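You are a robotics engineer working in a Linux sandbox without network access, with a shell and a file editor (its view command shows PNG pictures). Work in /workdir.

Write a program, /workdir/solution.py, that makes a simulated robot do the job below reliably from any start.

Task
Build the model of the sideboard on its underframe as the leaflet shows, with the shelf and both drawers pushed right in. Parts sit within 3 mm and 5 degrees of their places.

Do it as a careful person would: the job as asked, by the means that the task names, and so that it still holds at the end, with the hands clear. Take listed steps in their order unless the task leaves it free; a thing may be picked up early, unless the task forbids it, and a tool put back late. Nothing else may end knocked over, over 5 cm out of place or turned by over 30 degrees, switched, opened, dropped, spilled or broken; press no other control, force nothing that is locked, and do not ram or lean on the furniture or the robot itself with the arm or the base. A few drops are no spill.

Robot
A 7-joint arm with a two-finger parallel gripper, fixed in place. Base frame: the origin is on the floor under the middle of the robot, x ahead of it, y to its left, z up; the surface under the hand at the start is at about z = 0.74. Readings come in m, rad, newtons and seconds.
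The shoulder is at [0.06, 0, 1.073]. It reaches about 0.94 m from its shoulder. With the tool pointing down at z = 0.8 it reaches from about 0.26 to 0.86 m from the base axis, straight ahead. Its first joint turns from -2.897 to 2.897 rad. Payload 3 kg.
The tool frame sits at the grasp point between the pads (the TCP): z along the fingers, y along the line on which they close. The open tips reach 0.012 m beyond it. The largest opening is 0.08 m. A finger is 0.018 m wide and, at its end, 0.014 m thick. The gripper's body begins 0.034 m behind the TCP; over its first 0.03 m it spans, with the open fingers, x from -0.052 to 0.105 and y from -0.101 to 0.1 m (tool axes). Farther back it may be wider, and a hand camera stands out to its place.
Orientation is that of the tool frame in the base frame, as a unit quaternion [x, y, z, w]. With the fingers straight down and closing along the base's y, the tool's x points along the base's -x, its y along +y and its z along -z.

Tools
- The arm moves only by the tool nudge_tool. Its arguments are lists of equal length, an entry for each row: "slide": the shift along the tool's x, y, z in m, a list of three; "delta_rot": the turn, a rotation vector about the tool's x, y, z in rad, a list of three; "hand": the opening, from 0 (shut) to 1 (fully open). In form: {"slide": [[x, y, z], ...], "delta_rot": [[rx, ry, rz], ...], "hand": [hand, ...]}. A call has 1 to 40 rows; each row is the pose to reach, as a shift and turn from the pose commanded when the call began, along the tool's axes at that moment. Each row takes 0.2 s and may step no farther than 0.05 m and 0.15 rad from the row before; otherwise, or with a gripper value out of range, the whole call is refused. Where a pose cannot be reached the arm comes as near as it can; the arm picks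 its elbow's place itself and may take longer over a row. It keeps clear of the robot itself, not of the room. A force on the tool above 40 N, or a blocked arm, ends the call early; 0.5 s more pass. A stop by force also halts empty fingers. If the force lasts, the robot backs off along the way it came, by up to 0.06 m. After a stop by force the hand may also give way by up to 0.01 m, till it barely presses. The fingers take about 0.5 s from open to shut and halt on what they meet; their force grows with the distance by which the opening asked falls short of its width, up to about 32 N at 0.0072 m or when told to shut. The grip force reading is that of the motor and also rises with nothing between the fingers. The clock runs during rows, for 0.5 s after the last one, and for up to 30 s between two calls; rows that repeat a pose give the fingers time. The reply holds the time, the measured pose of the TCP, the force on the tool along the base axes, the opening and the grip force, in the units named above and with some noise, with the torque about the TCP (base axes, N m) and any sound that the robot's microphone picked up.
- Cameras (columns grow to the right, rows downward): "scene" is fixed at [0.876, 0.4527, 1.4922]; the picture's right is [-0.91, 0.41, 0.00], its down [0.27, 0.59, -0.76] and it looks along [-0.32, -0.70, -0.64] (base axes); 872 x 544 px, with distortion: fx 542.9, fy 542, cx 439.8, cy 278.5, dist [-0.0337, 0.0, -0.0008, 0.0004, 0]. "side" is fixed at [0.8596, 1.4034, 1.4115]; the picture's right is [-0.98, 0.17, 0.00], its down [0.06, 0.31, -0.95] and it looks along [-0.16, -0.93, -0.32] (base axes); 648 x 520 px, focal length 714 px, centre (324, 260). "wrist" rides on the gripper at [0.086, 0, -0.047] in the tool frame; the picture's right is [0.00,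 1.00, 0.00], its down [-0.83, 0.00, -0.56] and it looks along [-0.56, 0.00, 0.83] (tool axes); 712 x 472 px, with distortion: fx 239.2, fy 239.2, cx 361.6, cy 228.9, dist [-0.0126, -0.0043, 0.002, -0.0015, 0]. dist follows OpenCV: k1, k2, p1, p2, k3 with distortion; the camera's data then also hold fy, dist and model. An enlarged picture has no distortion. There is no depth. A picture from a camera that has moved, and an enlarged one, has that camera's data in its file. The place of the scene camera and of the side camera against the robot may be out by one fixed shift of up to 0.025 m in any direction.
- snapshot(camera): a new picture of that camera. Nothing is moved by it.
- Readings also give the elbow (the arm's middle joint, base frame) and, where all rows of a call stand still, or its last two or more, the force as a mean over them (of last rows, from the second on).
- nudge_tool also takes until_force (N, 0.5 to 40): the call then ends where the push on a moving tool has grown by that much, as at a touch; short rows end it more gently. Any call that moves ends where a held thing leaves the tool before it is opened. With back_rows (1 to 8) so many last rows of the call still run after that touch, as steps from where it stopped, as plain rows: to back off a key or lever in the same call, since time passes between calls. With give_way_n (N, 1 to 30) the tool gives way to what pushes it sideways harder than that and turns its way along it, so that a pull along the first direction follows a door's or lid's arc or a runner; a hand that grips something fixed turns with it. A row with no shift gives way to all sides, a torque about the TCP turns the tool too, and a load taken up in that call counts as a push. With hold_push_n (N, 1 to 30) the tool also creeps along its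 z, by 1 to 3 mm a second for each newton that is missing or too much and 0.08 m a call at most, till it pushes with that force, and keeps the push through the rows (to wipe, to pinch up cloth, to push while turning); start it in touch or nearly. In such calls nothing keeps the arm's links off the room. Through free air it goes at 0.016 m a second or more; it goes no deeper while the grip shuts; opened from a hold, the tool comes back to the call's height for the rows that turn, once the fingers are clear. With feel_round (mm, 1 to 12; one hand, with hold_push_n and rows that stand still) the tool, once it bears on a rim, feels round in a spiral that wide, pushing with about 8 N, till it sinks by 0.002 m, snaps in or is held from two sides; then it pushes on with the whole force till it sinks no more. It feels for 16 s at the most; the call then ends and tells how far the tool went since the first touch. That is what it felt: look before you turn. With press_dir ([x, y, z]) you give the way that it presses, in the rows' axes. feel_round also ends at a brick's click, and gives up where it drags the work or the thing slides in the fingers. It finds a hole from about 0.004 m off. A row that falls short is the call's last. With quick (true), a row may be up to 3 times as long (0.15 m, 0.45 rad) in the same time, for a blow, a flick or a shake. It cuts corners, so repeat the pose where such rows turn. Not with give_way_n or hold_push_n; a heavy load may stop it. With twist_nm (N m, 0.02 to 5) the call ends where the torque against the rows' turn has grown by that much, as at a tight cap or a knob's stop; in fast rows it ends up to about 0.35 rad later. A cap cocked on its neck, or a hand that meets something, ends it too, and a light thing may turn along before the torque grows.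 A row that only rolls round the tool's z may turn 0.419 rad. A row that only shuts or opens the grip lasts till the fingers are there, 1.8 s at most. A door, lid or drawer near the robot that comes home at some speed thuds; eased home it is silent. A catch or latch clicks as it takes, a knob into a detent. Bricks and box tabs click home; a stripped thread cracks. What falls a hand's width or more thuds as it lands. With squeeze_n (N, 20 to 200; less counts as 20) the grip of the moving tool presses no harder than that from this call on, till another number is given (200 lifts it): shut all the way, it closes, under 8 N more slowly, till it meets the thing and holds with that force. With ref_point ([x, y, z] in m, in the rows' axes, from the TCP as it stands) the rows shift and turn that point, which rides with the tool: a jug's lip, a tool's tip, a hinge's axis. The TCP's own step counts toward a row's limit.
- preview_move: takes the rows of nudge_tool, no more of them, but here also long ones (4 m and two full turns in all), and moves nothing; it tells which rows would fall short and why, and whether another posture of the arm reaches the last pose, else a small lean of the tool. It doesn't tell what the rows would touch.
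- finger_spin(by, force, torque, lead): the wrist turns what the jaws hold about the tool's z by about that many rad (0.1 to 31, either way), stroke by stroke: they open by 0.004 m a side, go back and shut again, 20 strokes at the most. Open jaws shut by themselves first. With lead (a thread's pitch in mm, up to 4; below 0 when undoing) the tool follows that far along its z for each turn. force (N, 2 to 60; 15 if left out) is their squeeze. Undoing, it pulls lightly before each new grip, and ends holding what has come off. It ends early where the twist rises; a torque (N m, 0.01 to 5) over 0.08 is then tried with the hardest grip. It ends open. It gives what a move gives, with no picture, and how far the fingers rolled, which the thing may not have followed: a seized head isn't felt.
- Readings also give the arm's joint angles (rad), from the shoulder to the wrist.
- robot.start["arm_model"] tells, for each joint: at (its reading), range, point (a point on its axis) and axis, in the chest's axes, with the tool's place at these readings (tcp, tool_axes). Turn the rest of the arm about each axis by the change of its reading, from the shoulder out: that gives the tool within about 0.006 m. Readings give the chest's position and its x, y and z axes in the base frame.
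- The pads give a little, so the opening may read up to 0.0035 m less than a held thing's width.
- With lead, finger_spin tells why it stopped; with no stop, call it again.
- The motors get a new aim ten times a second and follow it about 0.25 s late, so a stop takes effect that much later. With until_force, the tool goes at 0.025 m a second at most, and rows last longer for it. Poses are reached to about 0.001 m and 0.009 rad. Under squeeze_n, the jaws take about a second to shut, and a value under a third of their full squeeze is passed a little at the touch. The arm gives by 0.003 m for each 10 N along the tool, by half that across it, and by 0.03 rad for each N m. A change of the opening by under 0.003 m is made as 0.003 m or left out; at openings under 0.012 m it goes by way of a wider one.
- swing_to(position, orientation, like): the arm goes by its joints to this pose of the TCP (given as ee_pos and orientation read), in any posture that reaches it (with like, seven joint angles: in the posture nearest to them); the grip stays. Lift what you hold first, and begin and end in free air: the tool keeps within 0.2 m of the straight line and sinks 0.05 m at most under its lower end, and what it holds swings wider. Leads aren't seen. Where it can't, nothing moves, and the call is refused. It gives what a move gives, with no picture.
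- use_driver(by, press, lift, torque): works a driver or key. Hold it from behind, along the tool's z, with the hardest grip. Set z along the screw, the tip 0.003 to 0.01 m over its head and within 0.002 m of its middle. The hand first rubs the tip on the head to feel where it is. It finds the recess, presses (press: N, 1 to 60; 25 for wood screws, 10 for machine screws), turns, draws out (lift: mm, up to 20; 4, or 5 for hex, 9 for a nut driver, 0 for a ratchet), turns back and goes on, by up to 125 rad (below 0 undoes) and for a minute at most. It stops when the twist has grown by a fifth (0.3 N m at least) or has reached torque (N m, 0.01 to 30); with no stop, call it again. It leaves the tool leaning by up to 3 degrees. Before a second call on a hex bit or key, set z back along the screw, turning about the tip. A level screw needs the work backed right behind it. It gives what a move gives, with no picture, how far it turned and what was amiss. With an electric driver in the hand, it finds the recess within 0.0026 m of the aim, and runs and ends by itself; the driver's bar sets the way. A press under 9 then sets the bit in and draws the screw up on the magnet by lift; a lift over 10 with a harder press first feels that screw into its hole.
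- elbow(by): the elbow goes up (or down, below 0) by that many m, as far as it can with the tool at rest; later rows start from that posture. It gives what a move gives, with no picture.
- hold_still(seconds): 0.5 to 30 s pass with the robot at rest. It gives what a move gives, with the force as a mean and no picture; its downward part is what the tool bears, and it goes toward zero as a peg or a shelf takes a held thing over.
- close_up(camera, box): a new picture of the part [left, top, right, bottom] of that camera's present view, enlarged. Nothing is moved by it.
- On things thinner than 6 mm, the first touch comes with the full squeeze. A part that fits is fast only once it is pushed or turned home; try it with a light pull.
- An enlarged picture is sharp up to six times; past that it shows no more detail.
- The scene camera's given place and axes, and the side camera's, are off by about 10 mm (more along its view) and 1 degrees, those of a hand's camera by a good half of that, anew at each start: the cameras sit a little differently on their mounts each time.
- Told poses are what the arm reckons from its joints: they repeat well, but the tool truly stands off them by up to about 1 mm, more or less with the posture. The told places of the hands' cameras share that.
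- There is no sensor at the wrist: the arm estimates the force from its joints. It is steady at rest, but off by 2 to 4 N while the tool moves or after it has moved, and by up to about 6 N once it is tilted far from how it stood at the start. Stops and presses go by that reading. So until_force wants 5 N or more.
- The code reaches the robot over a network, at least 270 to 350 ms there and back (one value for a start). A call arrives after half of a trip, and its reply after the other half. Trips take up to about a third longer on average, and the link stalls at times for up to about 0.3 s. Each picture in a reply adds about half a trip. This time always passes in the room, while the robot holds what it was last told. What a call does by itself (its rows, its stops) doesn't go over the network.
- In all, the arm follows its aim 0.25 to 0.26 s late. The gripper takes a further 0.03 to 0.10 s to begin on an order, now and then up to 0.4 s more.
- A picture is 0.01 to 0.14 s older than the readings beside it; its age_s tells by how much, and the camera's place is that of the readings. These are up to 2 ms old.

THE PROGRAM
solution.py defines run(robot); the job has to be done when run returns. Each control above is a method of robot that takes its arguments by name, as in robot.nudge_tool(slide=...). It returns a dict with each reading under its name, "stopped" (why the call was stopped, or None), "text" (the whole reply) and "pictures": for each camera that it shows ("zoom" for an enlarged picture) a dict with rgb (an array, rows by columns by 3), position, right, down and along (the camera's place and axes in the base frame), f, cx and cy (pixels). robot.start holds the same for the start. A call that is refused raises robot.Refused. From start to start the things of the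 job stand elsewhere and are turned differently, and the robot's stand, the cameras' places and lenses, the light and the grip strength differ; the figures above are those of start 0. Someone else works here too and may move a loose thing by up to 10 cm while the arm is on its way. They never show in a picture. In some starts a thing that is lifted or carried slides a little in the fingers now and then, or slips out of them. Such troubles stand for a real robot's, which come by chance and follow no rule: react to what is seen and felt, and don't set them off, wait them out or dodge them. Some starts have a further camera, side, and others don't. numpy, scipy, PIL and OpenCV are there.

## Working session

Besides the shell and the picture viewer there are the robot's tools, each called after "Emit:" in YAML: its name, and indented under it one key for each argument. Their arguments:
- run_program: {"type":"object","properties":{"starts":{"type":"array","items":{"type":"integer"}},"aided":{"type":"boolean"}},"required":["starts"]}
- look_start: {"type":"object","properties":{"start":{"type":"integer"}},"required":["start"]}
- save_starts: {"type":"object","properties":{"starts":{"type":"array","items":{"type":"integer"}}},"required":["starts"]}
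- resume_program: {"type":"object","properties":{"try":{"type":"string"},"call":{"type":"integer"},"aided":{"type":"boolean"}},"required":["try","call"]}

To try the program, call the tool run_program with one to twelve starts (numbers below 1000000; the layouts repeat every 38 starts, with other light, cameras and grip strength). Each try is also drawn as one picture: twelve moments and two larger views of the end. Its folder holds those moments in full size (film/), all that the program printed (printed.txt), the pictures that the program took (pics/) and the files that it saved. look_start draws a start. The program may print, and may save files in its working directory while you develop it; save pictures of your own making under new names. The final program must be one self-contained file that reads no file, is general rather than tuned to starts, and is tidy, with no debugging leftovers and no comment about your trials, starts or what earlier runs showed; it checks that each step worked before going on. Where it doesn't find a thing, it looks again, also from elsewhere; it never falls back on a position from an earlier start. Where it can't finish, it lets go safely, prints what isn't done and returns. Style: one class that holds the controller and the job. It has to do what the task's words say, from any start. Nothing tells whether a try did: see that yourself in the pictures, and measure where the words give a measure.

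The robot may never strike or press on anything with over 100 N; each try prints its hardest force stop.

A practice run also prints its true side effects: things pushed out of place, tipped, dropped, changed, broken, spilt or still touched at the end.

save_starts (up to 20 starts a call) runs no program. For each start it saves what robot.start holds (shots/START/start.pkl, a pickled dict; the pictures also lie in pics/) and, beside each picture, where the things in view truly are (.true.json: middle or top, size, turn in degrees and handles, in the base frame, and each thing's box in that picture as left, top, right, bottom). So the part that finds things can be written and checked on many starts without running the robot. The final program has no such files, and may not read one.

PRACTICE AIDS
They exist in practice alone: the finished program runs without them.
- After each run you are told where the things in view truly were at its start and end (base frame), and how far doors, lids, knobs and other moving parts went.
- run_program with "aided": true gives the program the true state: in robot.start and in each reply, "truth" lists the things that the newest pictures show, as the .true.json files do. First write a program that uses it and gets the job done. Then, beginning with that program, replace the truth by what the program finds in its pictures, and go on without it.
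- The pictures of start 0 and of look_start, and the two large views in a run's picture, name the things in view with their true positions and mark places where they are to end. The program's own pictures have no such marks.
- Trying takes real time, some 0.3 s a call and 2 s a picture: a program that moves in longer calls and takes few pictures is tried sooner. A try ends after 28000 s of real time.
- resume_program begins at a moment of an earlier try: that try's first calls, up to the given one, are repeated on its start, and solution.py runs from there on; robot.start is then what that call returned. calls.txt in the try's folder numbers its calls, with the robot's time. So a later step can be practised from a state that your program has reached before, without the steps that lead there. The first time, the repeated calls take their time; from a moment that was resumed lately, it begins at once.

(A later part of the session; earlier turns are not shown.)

```bash
cd /workdir && cat src/65_handle.py
```

```text
    # ------------------------------------------------------------ handling

    def effort(self, tool, opening, *without):
        """Near zero where the arm gets to this pose with ease and the hand has room, above one where not."""
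        table = flat(0, 0, self.table), np.array([box(3000, 3000, (-600, -4))])
        hands = [(shifted(tool, UP * height), hand_boxes(opening)) for height in (0, 0.04)]
        room = clearance(hands, self.solids(*without) + [ROBOT_COLUMN, table], 0.02)
        failures = sum(norm((tool - failed)[:3, 3]) < 0.01 and norm(rotvec(inv(tool) @ failed)) < 0.3 for failed in self.failed_grips)
        return (max(strain(tool), strain(shifted(tool, UP * 0.07)), 0.3 * cramp(to_polar(tool)), (0.235 - stretch(tool)) / 0.02) + 0.45 * failures
                + 0.03 * abs(to_polar(tool)[3]) + max(0, 4 * MM - room) / (2 * MM) + 0.1 * (1 - room / 0.02))

    def take(self, part, grip):
        """Look at a part from above its grip, close on it and lift it; tells whether that worked."""
        base = part.base or part
        self.opening = grip.opening
        goal = part.pose @ grip.pose
        self.travel(within_reach(shifted(goal, UP * 0.07)), goal, within_reach(shifted(goal, UP * 0.08)))
        view = self.look(apply(base.pose, SHAPES[base.kind].points) if base is not part else None)
        if not self.locate(view, base):
            self.seek(base)
            return False
        if base is not part:
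            part.pose = self.place_in_slot(view, part)
        goal = part.pose @ grip.pose
        depth = apply(part.pose, corners(SHAPES[part.kind]))[:, 2].max() - goal[2, 3] + 0.015
        self.line(shifted(goal, UP * (depth + 4 * MM)))
        if self.reach_down(goal):
            self.set_hand(0)
            if abs(self.reply["gripper_width"] - grip.width + 1.5 * MM) < 2.6 * MM:
                off = inv(self.tool()) @ goal
                self.hold = pose(off[:3, 3] * (1, 0, 1), rotvec(off) * (0, 1, 0)) @ inv(grip.pose)
                self.held, self.grip, part.base = part, grip, None
                self.line(within_reach(shifted(self.aim, UP * 0.05)), 0.012)
                self.check_hold(self.look())
                if base is part:
                    self.make_room()
                return True
            self.set_hand(grip.opening)
        self.failed_grips.append(goal)
        self.line(within_reach(shifted(self.aim, UP * 0.05)))
        return False

    def place_in_slot(self, view, part):
        """Where a part stands in its slot; one that has been put back there may lean, and may stand anywhere along it."""
        if not part.handled:
            return self.measure([view], part, np.array([0.3, 2, 0.2, 2, 4, 4]) * MM).pose
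        spread = np.array([1.3, 2, 0.2, 2, 104, 14]) * MM
        near = self.measure([view], part, spread, (MM, 0, 0, 0, 0.17, 0))
        far = max((fit_pose([view], SHAPES[part.kind], near.pose @ at_mm(0, y, 0), self.solids(part), spread) for y in range(-42, 43, 3)),
                  key=lambda fit: fit.worth)
        log('     SLOT %.0f %.0f' % (near.worth, far.worth), pv(inv(near.pose) @ far.pose))  #DEV
        return (far if far.worth > 1.4 * max(near.worth, 100) else near).pose

    def reach_down(self, goal):
        """Bring the open fingers down to a grip; where their tips get to the table, they end just clear of it."""
        gap = lowest_point(goal, self.opening) - self.table
        if gap > 1.2 * MM:
            return self.line(goal, 4 * MM, until_force=9)
        goal = shifted(goal, -UP * (gap + 0.6 * MM))
        if not self.line(shifted(goal, UP * 3.5 * MM), 4 * MM, 0, until_force=9):
            return False
        self.line(goal, 0.8 * MM, free=False)
        return self.line(shifted(goal, UP * (self.tool()[2, 3] - goal[2, 3] + 0.9 * MM)), free=False)

    def make_room(self):
        """Take the part in the hand a little aside if it hangs close beside something."""
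        def room(tool):
            return clearance(placed(SHAPES[self.held.kind], tool @ self.hold) + [(tool, hand_boxes(WIDEST))], others, 0.02)

        others = self.solids()
        if room(self.aim) < 8 * MM:
            self.line(max((shifted(self.aim, way) for way in 7 * np.c_[TAPS[5:], np.zeros(8)]), key=room), 0.005)

    def has_slid(self):
        """Is the part in the hand far from where it was gripped?"""
        return apart(SHAPES[self.held.kind], self.hold, inv(self.grip.pose)) > 8 * MM

    def carrying(self, where):
        """The tool pose that puts the part in the hand at this pose."""
        return where @ inv(self.hold)

    def sight(self, base, seat, aside, *then):
        """From beside the seat, see both the part in the hand and the thing that is to take it."""
        for _ in range(3):
            self.travel(self.carrying(base.pose @ shifted(seat, aside)), *[self.carrying(base.pose @ shifted(seat, way)) for way in then])
            if self.locate(self.check_hold(self.look()), base):
                return
            self.seek(base)
        raise Stuck(f"the {base.kind} can't be made out")

    def steady(self, goal):
        """Go to the goal, and turn off it and back till the tool's attitude is right for the part in it."""
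        self.line(goal)
        levers = apply(self.hold, corners(SHAPES[self.held.kind]))
        for _ in range(4):
            error = rotvec(inv(goal) @ self.tool())
            if norm(np.cross(error, levers)).max() < 0.65 * MM:
                break
            self.send([goal @ pose(turn=-error / norm(error) * 0.012)] + [goal] * 2)

    def height_over(self, target):
        """How far the part in the hand has still to sink, at its highest corner."""
        points = corners(SHAPES[self.held.kind])
        return (apply(self.tool() @ self.hold, points) - apply(target, points))[:, 2].max()

    def enter(self, target, rim):
        """Tap round till the part is past a rim of its seat; gives where the seat proved to be."""
        def over(spot, height):
            return self.carrying(shifted(spot, UP * (rim + height)))

        if not self.line(over(target, 3 * MM), 8 * MM, 0, until_force=9):
            return None
        self.steady(over(target, 2.5 * MM))
        for x, y in TAPS:
            spot = target @ flat(x, y)
            lift = [over(spot, 2 * MM)] * 3 if x or y else []
            self.send(lift + [over(spot, height * MM) for height in (0.5, -1.5, -3, -3)], free=False)
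            log('     TAP %s rim %.1f at %.1f %.1f left %.1f' % (self.held.kind, rim / MM, x / MM, y / MM, (self.height_over(target) - rim) / MM))  #DEV
            if self.height_over(target) < rim - 1.4 * MM:
                return spot
        return None

    def lower(self, base, seat, rims, aside, rest=0.0):
        """Lower the part in the hand into its seat and let go; tells whether it went in.

        rims are the heights (mm) over the seat at which it has to find its way, rest where it is let go.
        """
        part, rest = self.held, (rest + 0.3) * MM
        for _ in range(3):
            self.sight(base, seat, np.add(aside, (0, 0, rims[0] + 28)) * MM, UP * (rims[0] + 25) * MM, 0 * UP, UP * 0.07)
            target = base.pose @ seat
            self.line(self.carrying(shifted(target, UP * (rims[0] + 25) * MM)), 0.04, 0)
            for rim in rims:
                target = self.enter(target, rim * MM)
                if target is None:
                    break
            else:
                self.line(self.carrying(shifted(target, UP * rest)), 2 * MM, free=False, until_force=8)
                if "board" in part.kind:
                    self.measure_hold(self.look())
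                log('     LEFT %.1f' % ((self.height_over(target) - rest) / MM))  #DEV
                if self.height_over(target) < rest + (1.6 if base is self.model else 8) * MM:
                    self.let_go(base, seat)
                    return True
            self.line(shifted(self.aim, UP * (rims[0] * MM + 0.02 - self.height_over(base.pose @ seat))), 0.01, free=False)
        return False

    def let_go(self, base=None, seat=None, away=UP * 0.07):
        part = self.held
        part.pose, part.base, part.seat = self.tool() @ self.hold, base, seat
        self.held = None
        if base is self.model and part.kind in PANELS:
            self.cage()
        self.set_hand(self.grip.opening)
        self.line(within_reach(shifted(self.aim, away)), 0.015)

    def cage(self):
        """Keep the fingers close beside a panel, without holding it, till it stands at rest."""
        self.set_hand(8.5 * MM)
        self.send([self.aim] * 4, free=False)

    def sits_well(self, part, spread, search):
        """Look at a part that was let go and tell whether it is in its seat."""
        view = self.look()
        part.pose = part.base.pose @ part.seat
        self.locate(view, part.base)
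        fit = self.measure([view], part, np.array(spread) * MM, np.array(search) * MM)
        off = unseated(SHAPES[part.kind], fit.pose, part.pose)
        log('     SITS %s off %.1f sup %.2f' % (part.kind, off / MM, fit.support))  #DEV
        if off > 2.2 * MM:
            part.pose = fit.pose
        return fit.support > 0.5 and off <= 2.2 * MM

    def free_spot(self, solids, tools, *spots, yaws=(0, -0.4, 0.4)):
        """A pose on the table, its y turned so from straight away, with room for these solids and easy for these tool poses."""
        bare = np.uint8(height_map(self.solids() + [ROBOT_COLUMN], 0) == 0)
        rooms = np.minimum(cv2.distanceTransform(bare, cv2.DIST_L2, 5) * MAP_CELL, self.ground + 0.03)
        spots = np.array([*spots] + [flat(*from_polar(bearing, distance, 0)[:2, 3], self.table, bearing - np.pi / 2 + yaw)
                                     for bearing in to_polar(self.model.pose)[0] + np.arange(-1, 1.01, 0.08)
                                     for distance in np.arange(0.34, 0.72, 0.03) for yaw in yaws])
        room = rooms[cells_of(carried(filling(solids, 0.02), spots))].min(1)
        behind = apply(inv(self.model.pose), spots[:, :3, 3])[:, 1] > -0.03
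        merits = (np.minimum(room, 0.07) - 0.2 * (room < 0.005) - 0.03 * behind
                  - 0.02 * norm(spots[:, :3, 3] - self.aim[:3, 3]) - 0.05 * np.abs(norm(spots[:, :2, 3] - SHOULDER[:2]) - 0.53))
        best, most = None, -np.inf
        for k in np.argsort(-merits):
            if merits[k] > most + 0.008:
                merit = merits[k] - 0.06 * sum(self.effort(spots[k] @ tool, WIDEST) for tool in tools)
                best, most = (spots[k], merit) if merit > most else (best, most)
        return best

    def free_slots(self, kind):
        """The racks and their empty slots in which a part of this kind can stand."""
        racks = [rack for rack in self.things if kind in RACK_CONTENTS.get(rack.kind, ()) or kind in PANELS and rack.kind in RACK_CONTENTS]
        return [(rack, in_slot(k)) for rack in racks for k in range(6)
                if all(norm((other.seat - in_slot(k))[:3, 3]) > 0.01 for other in self.members(rack))]

    def best_slot(self):
        """The best slot for the part in the hand, if there is one that the hand gets to, now and to take the part again."""
        def effort(rack, seat):
            again = min(self.effort(rack.pose @ seat @ turn @ next_grip(self.held.kind, EYE), 0.016) for turn in (EYE, HALF_TURN))
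            return max(self.effort(self.carrying(rack.pose @ seat), self.grip.opening), again - 0.6)

        slots = [(rack, seat @ turn) for rack, seat in self.free_slots(self.held.kind) for turn in (EYE, HALF_TURN)]
        return min((slot for slot in slots if effort(*slot) < 1.2), default=None,
                   key=lambda slot: effort(*slot) + 8 * slot[1][0, 3] + (self.held.kind not in RACK_CONTENTS[slot[0].kind]))

    def set_down(self):
        """Put the part in the hand away: a plate into a rack or on its end where the hand can, anything else flat on the table."""
        part, slot = self.held, self.hold[2, 2] < -0.3 and self.best_slot()
        part.handled = True
        with suppress(Stuck):
            if slot and self.lower(*slot, (22,), (0, 0, 0)):
                part.pose = part.base.pose @ part.seat
                return
        if part.kind == "shelf" and self.hold[2, 0] < 0:
            self.hold = self.hold @ HALF_TURN
        stands = part.kind in PLATES and self.hold[2, 2] < -0.5
        rest = EYE if stands else min(lying(part.kind), key=lambda rest: self.carrying(rest)[2, 2])

        def tool_on(spot):
            tool = self.carrying(spot @ rest)
            return shifted(tool, UP * (0.3 * MM + max(0, spot[2, 3] - lowest_point(tool, WIDEST))))

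        homes = [thing.home for thing in self.things if "board" in thing.kind and "board" in part.kind]
        spot = self.free_spot([(rest, SHAPES[part.kind].hull[None])], [tool_on(EYE), next_grip(part.kind, rest)],
                              *homes, *[home @ HALF_TURN for home in homes], yaws=np.arange(12) * np.pi / 6 if part.kind in PLATES else (0, -0.4, 0.4))
        log('NOTE down', 'stands' if stands else 'lies', to_polar(tool_on(spot)), 'effort %.2f then %.2f' % (self.effort(tool_on(spot), WIDEST), self.effort(spot @ next_grip(part.kind, rest), WIDEST)), pv(inv(self.model.pose) @ spot))  #DEV
        self.travel(within_reach(shifted(tool_on(spot), UP * 0.04)), tool_on(spot))
        self.check_hold(self.look())
        self.line(shifted(tool_on(spot), UP * 0.012))
        self.line(shifted(tool_on(spot), UP * 3 * MM), 3 * MM, 0, free=False, until_force=10)
        self.line(shifted(self.aim, UP * -3.3 * MM), 0.9 * MM, free=False)
        self.let_go()
        part.pose = spot @ rest

    def spare_grip(self, part, where):
        """The best grip by which to move a part that is at this pose: its effort, the like pose that it counts from, and the grip."""
        def trouble(effort, _, grip):
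            return effort + (effort > 1) + grip.pose[2, 2] - 4 * grip.pose[2, 3] + grip.toll

        options = [(self.effort(where @ turn @ grip.pose, grip.opening, part), where @ turn, grip) for turn in like_poses(part.kind)
                   for grip in spare_grips(part.kind) if (where @ turn @ grip.pose)[2, 2] < -0.5]
        return min(options, default=(np.inf, where, None), key=lambda option: trouble(*option))

    def drag(self, part, worst):
        """Draw a part, under the tips of the shut fingers, to where gripping it takes less effort than this; tells whether it could."""
        def room(way):
            return clearance(placed(SHAPES[part.kind], shifted(part.pose, way)), others, 0.002)

        def trouble(tool, way):
            tip = apply(tool, (0, 0, 0.012))
            efforts = [self.effort(shifted(tool, way * share), 0, part) for share in np.linspace(0, 1, 1 + int(np.ceil(norm(way) / 0.05)))]
            return max(efforts) + 5 * norm(tip - middle) + 20 * (tip[2] - middle[2])

        others, middle = self.solids(part) + [ROBOT_COLUMN], apply(part.pose, SHAPES[part.kind].hull.mean(0))
        ways = []
        for heading in (flat(0, 0, 0, yaw_of(self.model.pose) + angle)[:3, 0] for angle in np.arange(16) * np.pi / 8):
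            free = itertools.takewhile(lambda way: room(way) > room(0) - 2 * MM and self.ground[cells_of(middle + way)] > min(0, self.ground[cells_of(middle)] - 0.005),
                                       np.outer(np.arange(0.015, 0.3, 0.015), heading))
            ways += [(self.spare_grip(part, shifted(part.pose, way))[0], way) for way in list(free)[::-4]]
        tools = [from_polar(*to_polar(pose(tip + 2 * MM * UP))[:3], twist, *lean) @ at_mm(0, 0, -12 - 12 * norm(lean))
                 for tip in upper_face(part.kind, part.pose) for twist in np.arange(-6, 13) * np.pi / 12
                 for lean in ((0, 0), (0, -0.45), (0, 0.45), (-0.4, 0), (0.4, 0))]
        tools = sorted(tools, key=lambda tool: trouble(tool, 0 * UP))[:40]
        for effort, way in sorted((option for option in ways if option[0] <= worst), key=lambda option: min(option[0], 99) + 3 * norm(option[1])):
            tool = min(tools, key=lambda tool: trouble(tool, way))
            if trouble(tool, way) < 2.2:
                break
        else:
            return False
        log('NOTE drag', way, to_polar(tool), 'trouble %.2f' % trouble(tool, way), 'then %.2f' % effort)  #DEV
        self.opening = 0
        self.travel(within_reach(shifted(tool, UP * 0.07)), tool, shifted(tool, way))
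        self.line(shifted(tool, UP * 0.012))
        for _ in range(4):
            self.line(shifted(self.aim, UP * -0.024), 3 * MM, free=False, until_force=6)
            left = (shifted(tool, way) - self.aim)[:3, 3] * (1, 1, 0)
            start = shifted(self.aim, left * min(1, 4 * MM / norm(left)))
            self.send(rows_between(self.aim, start, 1.5 * MM) + rows_between(start, shifted(self.aim, left), 8 * MM), free=False, hold_push_n=6)
            if not self.reply["stopped"]:
                break
        self.aim, self.aim_doubt = self.tool(), 1.0
        part.pose = shifted(part.pose, (self.aim - tool)[:3, 3] * (1, 1, 0))
        self.line(within_reach(shifted(self.aim, UP * 0.07)), 0.015)
        self.opening = WIDEST
        self.seek(part)
        return True

    def bring_near(self, part):
        """Move a part that can't be gripped as its seat asks to a place where it can."""
        effort, part.pose, grip = self.spare_grip(part, part.pose)
        log('NOTE near effort %.2f' % effort, grip and pv(grip.pose), grip and to_polar(part.pose @ grip.pose))  #DEV
        if effort > (2 if part.base else 1.2) and self.drag(part, np.inf if effort > 2.6 else effort - 0.3):
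            return
        if effort > 2.6:
            raise Stuck(f"the hand has no room to take the {part.kind}")
        if self.take(part, grip):
            self.set_down()
```

```bash
cd /workdir && ls runs/046_start111 | head -30; ls runs/046_start111/fit03[0-3]*; grep -c . runs/046_start111/printed.txt; tail -30 runs/046_start111/printed.txt | cut -c1-250; grep -l "leant on" runs/04[0-6]*/log.txt runs/03[0-9]*/log.txt; grep -h "SLOT" runs/046*/log.txt
```

```text
calls.txt
ck0020.pkl
ck0073.pkl
ck0091.pkl
ck0108.pkl
ck0125.pkl
ck0159.pkl
ck0193.pkl
ck0227.pkl
ck0250.pkl
ck0273.pkl
ck0296.pkl
ck0501.pkl
ck0569.pkl
ck0614.pkl
ck0650.pkl
film
film.png
fit0022.jpg
fit0028.jpg
fit0036.jpg
fit0041.jpg
fit0043.jpg
fit0051.jpg
fit0056.jpg
fit0058.jpg
fit0060.jpg
fit0070.jpg
fit0073.jpg
fit0075.jpg
runs/046_start111/fit0305.jpg
runs/046_start111/fit0310.jpg
runs/046_start111/fit0312.jpg
runs/046_start111/fit0322.jpg
runs/046_start111/fit0327.jpg
runs/046_start111/fit0329.jpg
1
Stopped: a wide panel could not be put in. Not done: back panel, door, door, back top board, front top board, shelf, lower drawer, upper drawer.
runs/040_start60/log.txt
runs/040_start63/log.txt
runs/044_start48/log.txt
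runs/046_start111/log.txt
runs/046_start85/log.txt
runs/046_start86/log.txt
runs/030_start10/log.txt
runs/031_start37/log.txt
runs/037_start47/log.txt
runs/037_start51/log.txt
runs/037_start57/log.txt
     SLOT 785 789 [0.00 -0.03 -0.05 | -0.3 -0.2 -0.2]
     SLOT 620 625 [0.06 0.04 0.01 | 0.5 -0.6 0.4]
     SLOT 605 633 [-0.02 0.13 -0.07 | 1.0 0.2 -0.1]
     SLOT 594 599 [0.05 0.09 0.03 | 1.0 -0.4 -0.3]
     SLOT 88 230 [0.04 -32.70 -0.01 | -0.2 -0.2 3.0]
     SLOT -10 195 [0.02 -4.75 -0.00 | -0.0 8.5 15.9]
     SLOT 4 282 [0.17 17.62 -0.04 | -0.1 -5.0 21.2]
     SLOT 305 344 [0.05 -2.97 -0.03 | -0.0 -0.3 -1.8]
     SLOT 158 408 [0.86 21.71 -0.03 | -0.2 -12.8 17.6]
     SLOT 114 241 [-0.91 10.69 0.02 | 1.7 9.2 -5.2]
     SLOT 84 258 [0.23 -25.70 0.02 | 0.7 8.3 15.0]
     SLOT 601 602 [-0.00 0.02 -0.01 | 0.3 0.1 0.1]
     SLOT 557 562 [0.00 0.05 0.02 | 0.6 0.1 -0.1]
     SLOT 533 542 [-0.00 -0.12 0.00 | -1.2 0.0 0.1]
     SLOT 560 555 [0.09 -0.02 0.05 | -0.4 -0.9 0.1]
     SLOT 563 562 [0.00 0.01 0.02 | 0.2 -0.0 -0.0]
     SLOT 547 550 [-0.01 0.04 0.01 | 0.6 0.1 0.1]
     SLOT 457 472 [0.09 -0.01 -0.03 | 0.1 -0.9 0.0]
     SLOT 506 507 [0.01 -0.02 0.01 | -0.3 -0.0 0.1]
     SLOT 705 722 [-0.04 -2.20 -0.05 | 0.3 -0.2 -1.4]
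     SLOT 566 566 [-0.01 0.07 -0.02 | 0.6 0.1 0.1]
     SLOT 847 705 [-0.11 -0.05 -0.08 | 0.6 0.9 0.3]
     SLOT 507 497 [0.02 0.03 0.04 | 0.3 -0.2 -0.0]
     SLOT 508 549 [0.07 -0.01 0.01 | -0.1 -0.5 1.1]
     SLOT 612 614 [0.04 0.03 0.02 | 0.2 -0.5 0.2]
     SLOT 827 834 [-0.00 -0.06 -0.07 | -0.5 -0.1 -0.0]
     SLOT 986 1077 [0.05 -0.02 -0.06 | 0.1 -0.5 -0.4]
     SLOT 580 571 [0.00 0.08 -0.10 | 0.4 0.0 -0.1]
     SLOT 581 590 [0.01 0.09 0.16 | 0.2 -0.1 0.2]
     SLOT 666 678 [0.03 0.04 -0.02 | 0.6 -0.3 0.0]
     SLOT 566 574 [-0.01 0.03 0.11 | 0.1 0.1 -0.0]
     SLOT 657 659 [-0.00 -0.02 0.04 | -0.4 -0.0 -0.1]
     SLOT 645 654 [-0.14 0.03 0.07 | -0.0 1.5 -0.1]
```

```bash
cd /workdir && grep -H "leant on" runs/04[0-6]*/log.txt runs/037*/log.txt | cut -c1-170; python3 -c "
import cv2, numpy as np
ims=[cv2.imread('runs/046_start111/fit%04d.jpg'%k) for k in (312,322,327,329)]
print([i.shape for i in ims])
h=min(i.shape[0] for i in ims)
ims=[cv2.resize(i,(900,int(900*i.shape[0]/i.shape[1]))) for i in ims]
cv2.imwrite('/tmp/m.png',np.vstack([np.hstack(ims[:2]),np.hstack(ims[2:])]))
"
```

```text
runs/040_start60/log.txt:       {'the forearm leant on something, up to 47 N': '', 'hardest press of base, trunk or arm so far': '47 N', 'stopped in row 9': 'the arm was 
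runs/040_start60/log.txt:       {'the forearm leant on something, up to 11 N': '', 'hardest press of base, trunk or arm so far': '47 N'}
runs/040_start60/log.txt:       {'the forearm leant on something, up to 46 N': '', 'hardest press of base, trunk or arm so far': '47 N', 'stopped in row 8': 'the arm was 
runs/040_start60/log.txt:       {'the forearm leant on something, up to 12 N': '', 'hardest press of base, trunk or arm so far': '47 N'}
runs/040_start60/log.txt:       {'the forearm leant on something, up to 44 N': '', 'hardest press of base, trunk or arm so far': '47 N', 'stopped in row 10': 'the arm was
runs/040_start60/log.txt:       {'the forearm leant on something, up to 11 N': '', 'hardest press of base, trunk or arm so far': '47 N'}
runs/040_start60/log.txt:       {'the forearm leant on something, up to 30 N': '', 'hardest press of base, trunk or arm so far': '47 N'}
runs/040_start60/log.txt:       {'the forearm leant on something, up to 31 N': '', 'hardest press of base, trunk or arm so far': '47 N'}
runs/040_start60/log.txt:       {'the forearm leant on something, up to 29 N': '', 'hardest press of base, trunk or arm so far': '47 N'}
runs/040_start63/log.txt:       {'the forearm leant on something, up to 9 N': ''}
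runs/040_start63/log.txt:       {'the forearm leant on something, up to 8 N': ''}
runs/040_start63/log.txt:       {'the forearm leant on something, up to 7 N': ''}
runs/040_start63/log.txt:       {'the forearm leant on something, up to 11 N': ''}
runs/040_start63/log.txt:       {'the forearm leant on something, up to 12 N': ''}
runs/040_start63/log.txt:       {'the forearm leant on something, up to 12 N': ''}
runs/040_start63/log.txt:       {'the forearm leant on something, up to 9 N': ''}
runs/040_start63/log.txt:       {'the forearm leant on something, up to 13 N': ''}
runs/040_start63/log.txt:       {'the forearm leant on something, up to 13 N': ''}
runs/040_start63/log.txt:       {'the forearm leant on something, up to 15 N': ''}
runs/040_start63/log.txt:       {'the forearm leant on something, up to 15 N': ''}
runs/040_start63/log.txt:       {'the forearm leant on something, up to 11 N': ''}
runs/040_start63/log.txt:       {'the forearm leant on something, up to 10 N': ''}
runs/040_start63/log.txt:       {'the forearm leant on something, up to 13 N': ''}
runs/040_start63/log.txt:       {'the forearm leant on something, up to 17 N': ''}
runs/040_start63/log.txt:       {'the forearm leant on something, up to 17 N': ''}
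runs/040_start63/log.txt:       {'the forearm leant on something, up to 17 N': ''}
runs/040_start63/log.txt:       {'the forearm leant on something, up to 15 N': ''}
runs/040_start63/log.txt:       {'the forearm leant on something, up to 17 N': ''}
runs/040_start63/log.txt:       {'the forearm leant on something, up to 17 N': ''}
runs/040_start63/log.txt:       {'the forearm leant on something, up to 16 N': ''}
runs/040_start63/log.txt:       {'the forearm leant on something, up to 18 N': ''}
runs/040_start63/log.txt:       {'the forearm leant on something, up to 18 N': ''}
runs/040_start63/log.txt:       {'the forearm leant on something, up to 17 N': ''}
runs/040_start63/log.txt:       {'the forearm leant on something, up to 17 N': ''}
runs/040_start63/log.txt:       {'the forearm leant on something, up to 17 N': ''}
runs/040_start63/log.txt:       {'the forearm leant on something, up to 15 N': ''}
runs/040_start63/log.txt:       {'the forearm leant on something, up to 15 N': ''}
runs/040_start63/log.txt:       {'the forearm leant on something, up to 17 N': ''}
runs/040_start63/log.txt:       {'the forearm leant on something, up to 18 N': ''}
runs/040_start63/log.txt:       {'the forearm leant on something, up to 18 N': ''}
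runs/040_start63/log.txt:       {'the forearm leant on something, up to 18 N': ''}
runs/040_start63/log.txt:       {'the forearm leant on something, up to 18 N': ''}
runs/040_start63/log.txt:       {'the forearm leant on something, up to 19 N': ''}
runs/040_start63/log.txt:       {'the forearm leant on something, up to 21 N': ''}
runs/040_start63/log.txt:       {'the forearm leant on something, up to 21 N': ''}
runs/040_start63/log.txt:       {'the forearm leant on something, up to 20 N': ''}
runs/040_start63/log.txt:       {'the forearm leant on something, up to 19 N': ''}
runs/040_start63/log.txt:       {'the forearm leant on something, up to 20 N': ''}
runs/040_start63/log.txt:       {'the forearm leant on something, up to 20 N': ''}
runs/040_start63/log.txt:       {'the forearm leant on something, up to 18 N': ''}
runs/040_start63/log.txt:       {'the forearm leant on something, up to 20 N': ''}
runs/040_start63/log.txt:       {'the forearm leant on something, up to 22 N': ''}
runs/040_start63/log.txt:       {'the forearm leant on something, up to 22 N': ''}
runs/040_start63/log.txt:       {'the forearm leant on something, up to 20 N': ''}
runs/040_start63/log.txt:       {'the forearm leant on something, up to 39 N': '', 'hardest press of base, trunk or arm so far': '39 N'}
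runs/040_start63/log.txt:       {'the forearm leant on something, up to 39 N': '', 'hardest press of base, trunk or arm so far': '39 N'}
runs/040_start63/log.txt:       {'the forearm leant on something, up to 7 N': '', 'hardest press of base, trunk or arm so far': '39 N'}
runs/040_start63/log.txt:       {'the forearm leant on something, up to 7 N': '', 'hardest press of base, trunk or arm so far': '39 N'}
runs/040_start63/log.txt:       {'the forearm leant on something, up to 5 N': '', 'hardest press of base, trunk or arm so far': '39 N'}
runs/044_start48/log.txt:       {'the forearm leant on something, up to 26 N': ''}
runs/044_start48/log.txt:       {'the forearm leant on something, up to 28 N': ''}
runs/044_start48/log.txt:       {'the forearm leant on something, up to 24 N': ''}
runs/046_start111/log.txt:       {'the forearm leant on something, up to 46 N': '', 'hardest press of base, trunk or arm so far': '46 N', 'stopped in row 7': 'the arm was
runs/046_start111/log.txt:       {'the forearm leant on something, up to 14 N': '', 'hardest press of base, trunk or arm so far': '46 N'}
runs/046_start85/log.txt:       {'the forearm leant on something, up to 5 N': ''}
runs/046_start85/log.txt:       {'the forearm leant on something, up to 5 N': ''}
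runs/046_start86/log.txt:       {'the forearm leant on something, up to 46 N': '', 'hardest press of base, trunk or arm so far': '46 N', 'stopped in row 5': 'the arm was 
runs/046_start86/log.txt:       {'the forearm leant on something, up to 17 N': '', 'hardest press of base, trunk or arm so far': '46 N'}
runs/046_start86/log.txt:       {'the forearm leant on something, up to 47 N': '', 'hardest press of base, trunk or arm so far': '46 N', 'stopped in row 8': 'the arm was 
runs/046_start86/log.txt:       {'the forearm leant on something, up to 11 N': '', 'hardest press of base, trunk or arm so far': '46 N'}
runs/046_start86/log.txt:       {'the forearm leant on something, up to 46 N': '', 'hardest press of base, trunk or arm so far': '46 N', 'stopped in row 6': 'the arm was 
runs/037_start47/log.txt:       {'the forearm leant on something, up to 14 N': ''}
runs/037_start47/log.txt:       {'the forearm leant on something, up to 14 N': ''}
runs/037_start47/log.txt:       {'the forearm leant on something, up to 5 N': ''}
runs/037_start51/log.txt:       {'the forearm leant on something, up to 12 N': ''}
runs/037_start51/log.txt:       {'the forearm leant on something, up to 12 N': ''}
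runs/037_start51/log.txt:       {'the forearm leant on something, up to 7 N': ''}
runs/037_start57/log.txt:       {'the forearm leant on something, up to 45 N': '', 'hardest press of base, trunk or arm so far': '45 N', 'stopped in row 7': 'the arm was 
runs/037_start57/log.txt:       {'the forearm leant on something, up to 9 N': '', 'hardest press of base, trunk or arm so far': '45 N'}
runs/037_start57/log.txt:       {'the forearm leant on something, up to 21 N': '', 'hardest press of base, trunk or arm so far': '45 N'}
runs/037_start57/log.txt:       {'the forearm leant on something, up to 21 N': '', 'hardest press of base, trunk or arm so far': '45 N'}
[(472, 712, 3), (475, 712, 3), (472, 712, 3), (472, 712, 3)]Traceback (most recent call last):
  File "<string>", line 7, in <module>
    cv2.imwrite('/tmp/m.png',np.vstack([np.hstack(ims[:2]),np.hstack(ims[2:])]))
                                        ~~~~~~~~~^^^^^^^^^
    return _nx.concatenate(arrs, 1, dtype=dtype, casting=casting)
           ~~~~~~~~~~~~~~~^^^^^^^^^^^^^^^^^^^^^^^^^^^^^^^^^^^^^^^
ValueError: all the input array dimensions except for the concatenation axis must match exactly, but along dimension 0, the array at index 0 has size 596 and the array at index 1 has size 600
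```

View /tmp/m.png

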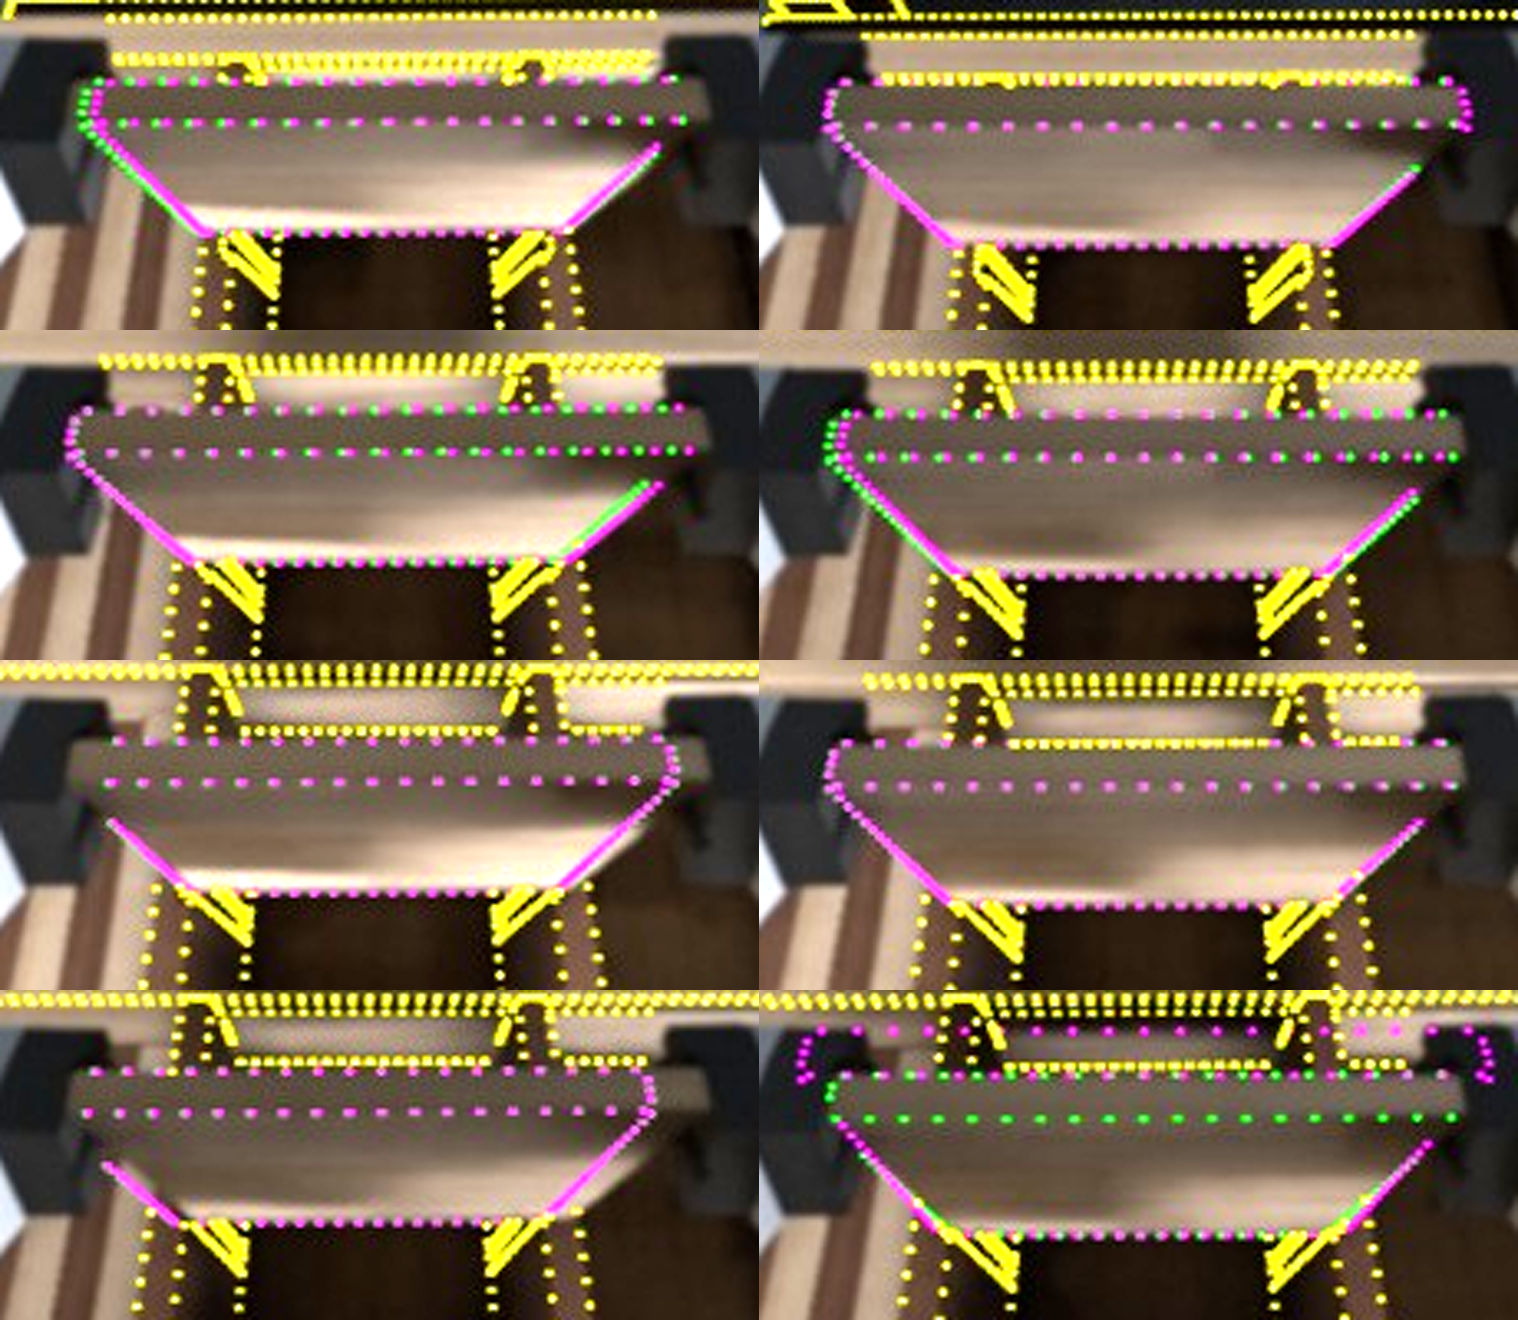

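```bash
cd /workdir && python3 -c "
import cv2, numpy as np
ims=[cv2.imread('runs/046_start111/fit%04d.jpg'%k) for k in (299,312,322,327)]
ims=[cv2.resize(i,(900,600)) for i in ims]
cv2.imwrite('/tmp/m111.png',np.vstack([np.hstack(ims[:2]),np.hstack(ims[2:])]))
"; sed -n 1,75p src/15_arm.py
```

```text
# ---------------------------------------------------------------- the arm and its hand

SHOULDER = np.array([0.06, 0.0, 1.073])
DOWN = np.diag([-1.0, 1.0, -1.0])
UP = np.array([0.0, 0.0, 1.0])
CAMERA_MOUNT = pose((0.0858, 0.0, -0.0479), Rotation.from_euler("zy", (np.pi / 2, -0.5974)).as_matrix())
TABLE_HEIGHT = 0.74
WIDEST = 0.08
ROW_SHIFT, ROW_TURN, ROWS = 0.045, 0.14, 40
STRIDE = 0.01
MAST = np.array([-0.15, 0.17])
TWIST_LIMITS = (-2.07, 3.64)
UPPER_ARM, FOREARM = 0.3266, 0.3928
ARM_LENGTH = UPPER_ARM + FOREARM
NEAREST = 0.3
WRIST_ROLL = np.array([0, 0, 0, 0, 1, 0, -1])
PLAIN_POSTURE = (-0.33, 0, 2.3, 0, 1.18, 0)


def to_polar(tool):
    """Bearing and distance from the shoulder, height, twist of the hand and its lean."""
    x, y = tool[:2, 3] - SHOULDER[:2]
    bearing = np.arctan2(y, x)
    turn = flat(0, 0, 0, -bearing)[:3, :3] @ tool[:3, :3]
    axis = np.cross(-UP, turn[:, 2])
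    lean = axis / max(norm(axis), 1e-9) * np.arctan2(norm(axis), -turn[2, 2])
    middle = np.mean(TWIST_LIMITS)
    twist = middle + wrap(yaw_of(pose(turn=-lean)[:3, :3] @ turn @ DOWN) - middle)
    return np.array([bearing, np.hypot(x, y), tool[2, 3], twist, lean[0], lean[1]])


def from_polar(*values):
    """The tool pose, or a row of them; with no twist and lean it points down, its camera toward the robot."""
    bearing, radius, height, twist, lean_x, lean_y = np.broadcast_arrays(*values, *[0.0] * (6 - len(values)))
    heading, lean, roll = (Rotation.from_rotvec(turn) for turn in (
        np.multiply.outer(bearing, UP), np.stack([lean_x, lean_y, 0 * lean_x], -1), np.multiply.outer(twist, UP)))
    result = np.zeros(bearing.shape + (4, 4)) + EYE
    result[..., :3, :3] = (heading * lean * roll).as_matrix() @ DOWN
    result[..., :3, 3] = np.stack([SHOULDER[0] + radius * np.cos(bearing), radius * np.sin(bearing), height], -1)
    return result


def stretch(tool):
    """How far the wrist is from the shoulder at this tool pose, or at a row of them."""
    to_hand = tool[..., :3, 3] - 0.207 * tool[..., :3, 2] - SHOULDER
    along = (to_hand * tool[..., :3, 2]).sum(-1)
    return np.hypot(along, np.sqrt(norm(to_hand) ** 2 - along ** 2) - 0.088)


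def cramp(polar):
    """Zero where the wrist has room to bend back for these polar values, above one where it may not."""
    _, radius, height, _, _, lean = polar.T
    wrist = radius + 1j * (height - SHOULDER[2]) - (0.088 - 0.207j) * np.exp(-1j * lean)
    fold = np.arccos(np.clip((FOREARM ** 2 + abs(wrist) ** 2 - UPPER_ARM ** 2) / (2 * FOREARM * abs(wrist)), -1, 1))
    return np.maximum(0, fold - np.angle(wrist) - lean - 1.75) / 0.15


def within_reach(tool):
    """The pose, drawn toward the robot if the arm is too short for it, or away if it is too near."""
    outward = (tool[:3, 3] - SHOULDER) * (1, 1, 0)
    return shifted(tool, outward / norm(outward) * (max(0, NEAREST - norm(outward)) - 1.1 * max(0, stretch(tool) - ARM_LENGTH + 0.006)))


def strain(tool):
    """Zero where the arm gets to this pose with ease, above one where it may not."""
    twist = to_polar(tool)[3]
    return (max(0, stretch(tool) - ARM_LENGTH + 0.02) / 0.012
            + max(0, TWIST_LIMITS[0] + 0.3 - twist, twist - TWIST_LIMITS[1] + 0.3) / 0.4)


def rows_between(start, end, shift=ROW_SHIFT, turn=ROW_TURN):
    """Poses on the straight way from start to end."""
    way, spin = end[:3, 3] - start[:3, 3], rotvec(inv(start) @ end)
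    count = int(np.ceil(max(norm(way) / shift, norm(spin) / turn, 1e-6)))
    return [shifted(start @ pose(turn=spin * part), way * part) for part in np.arange(1, count + 1) / count]
```

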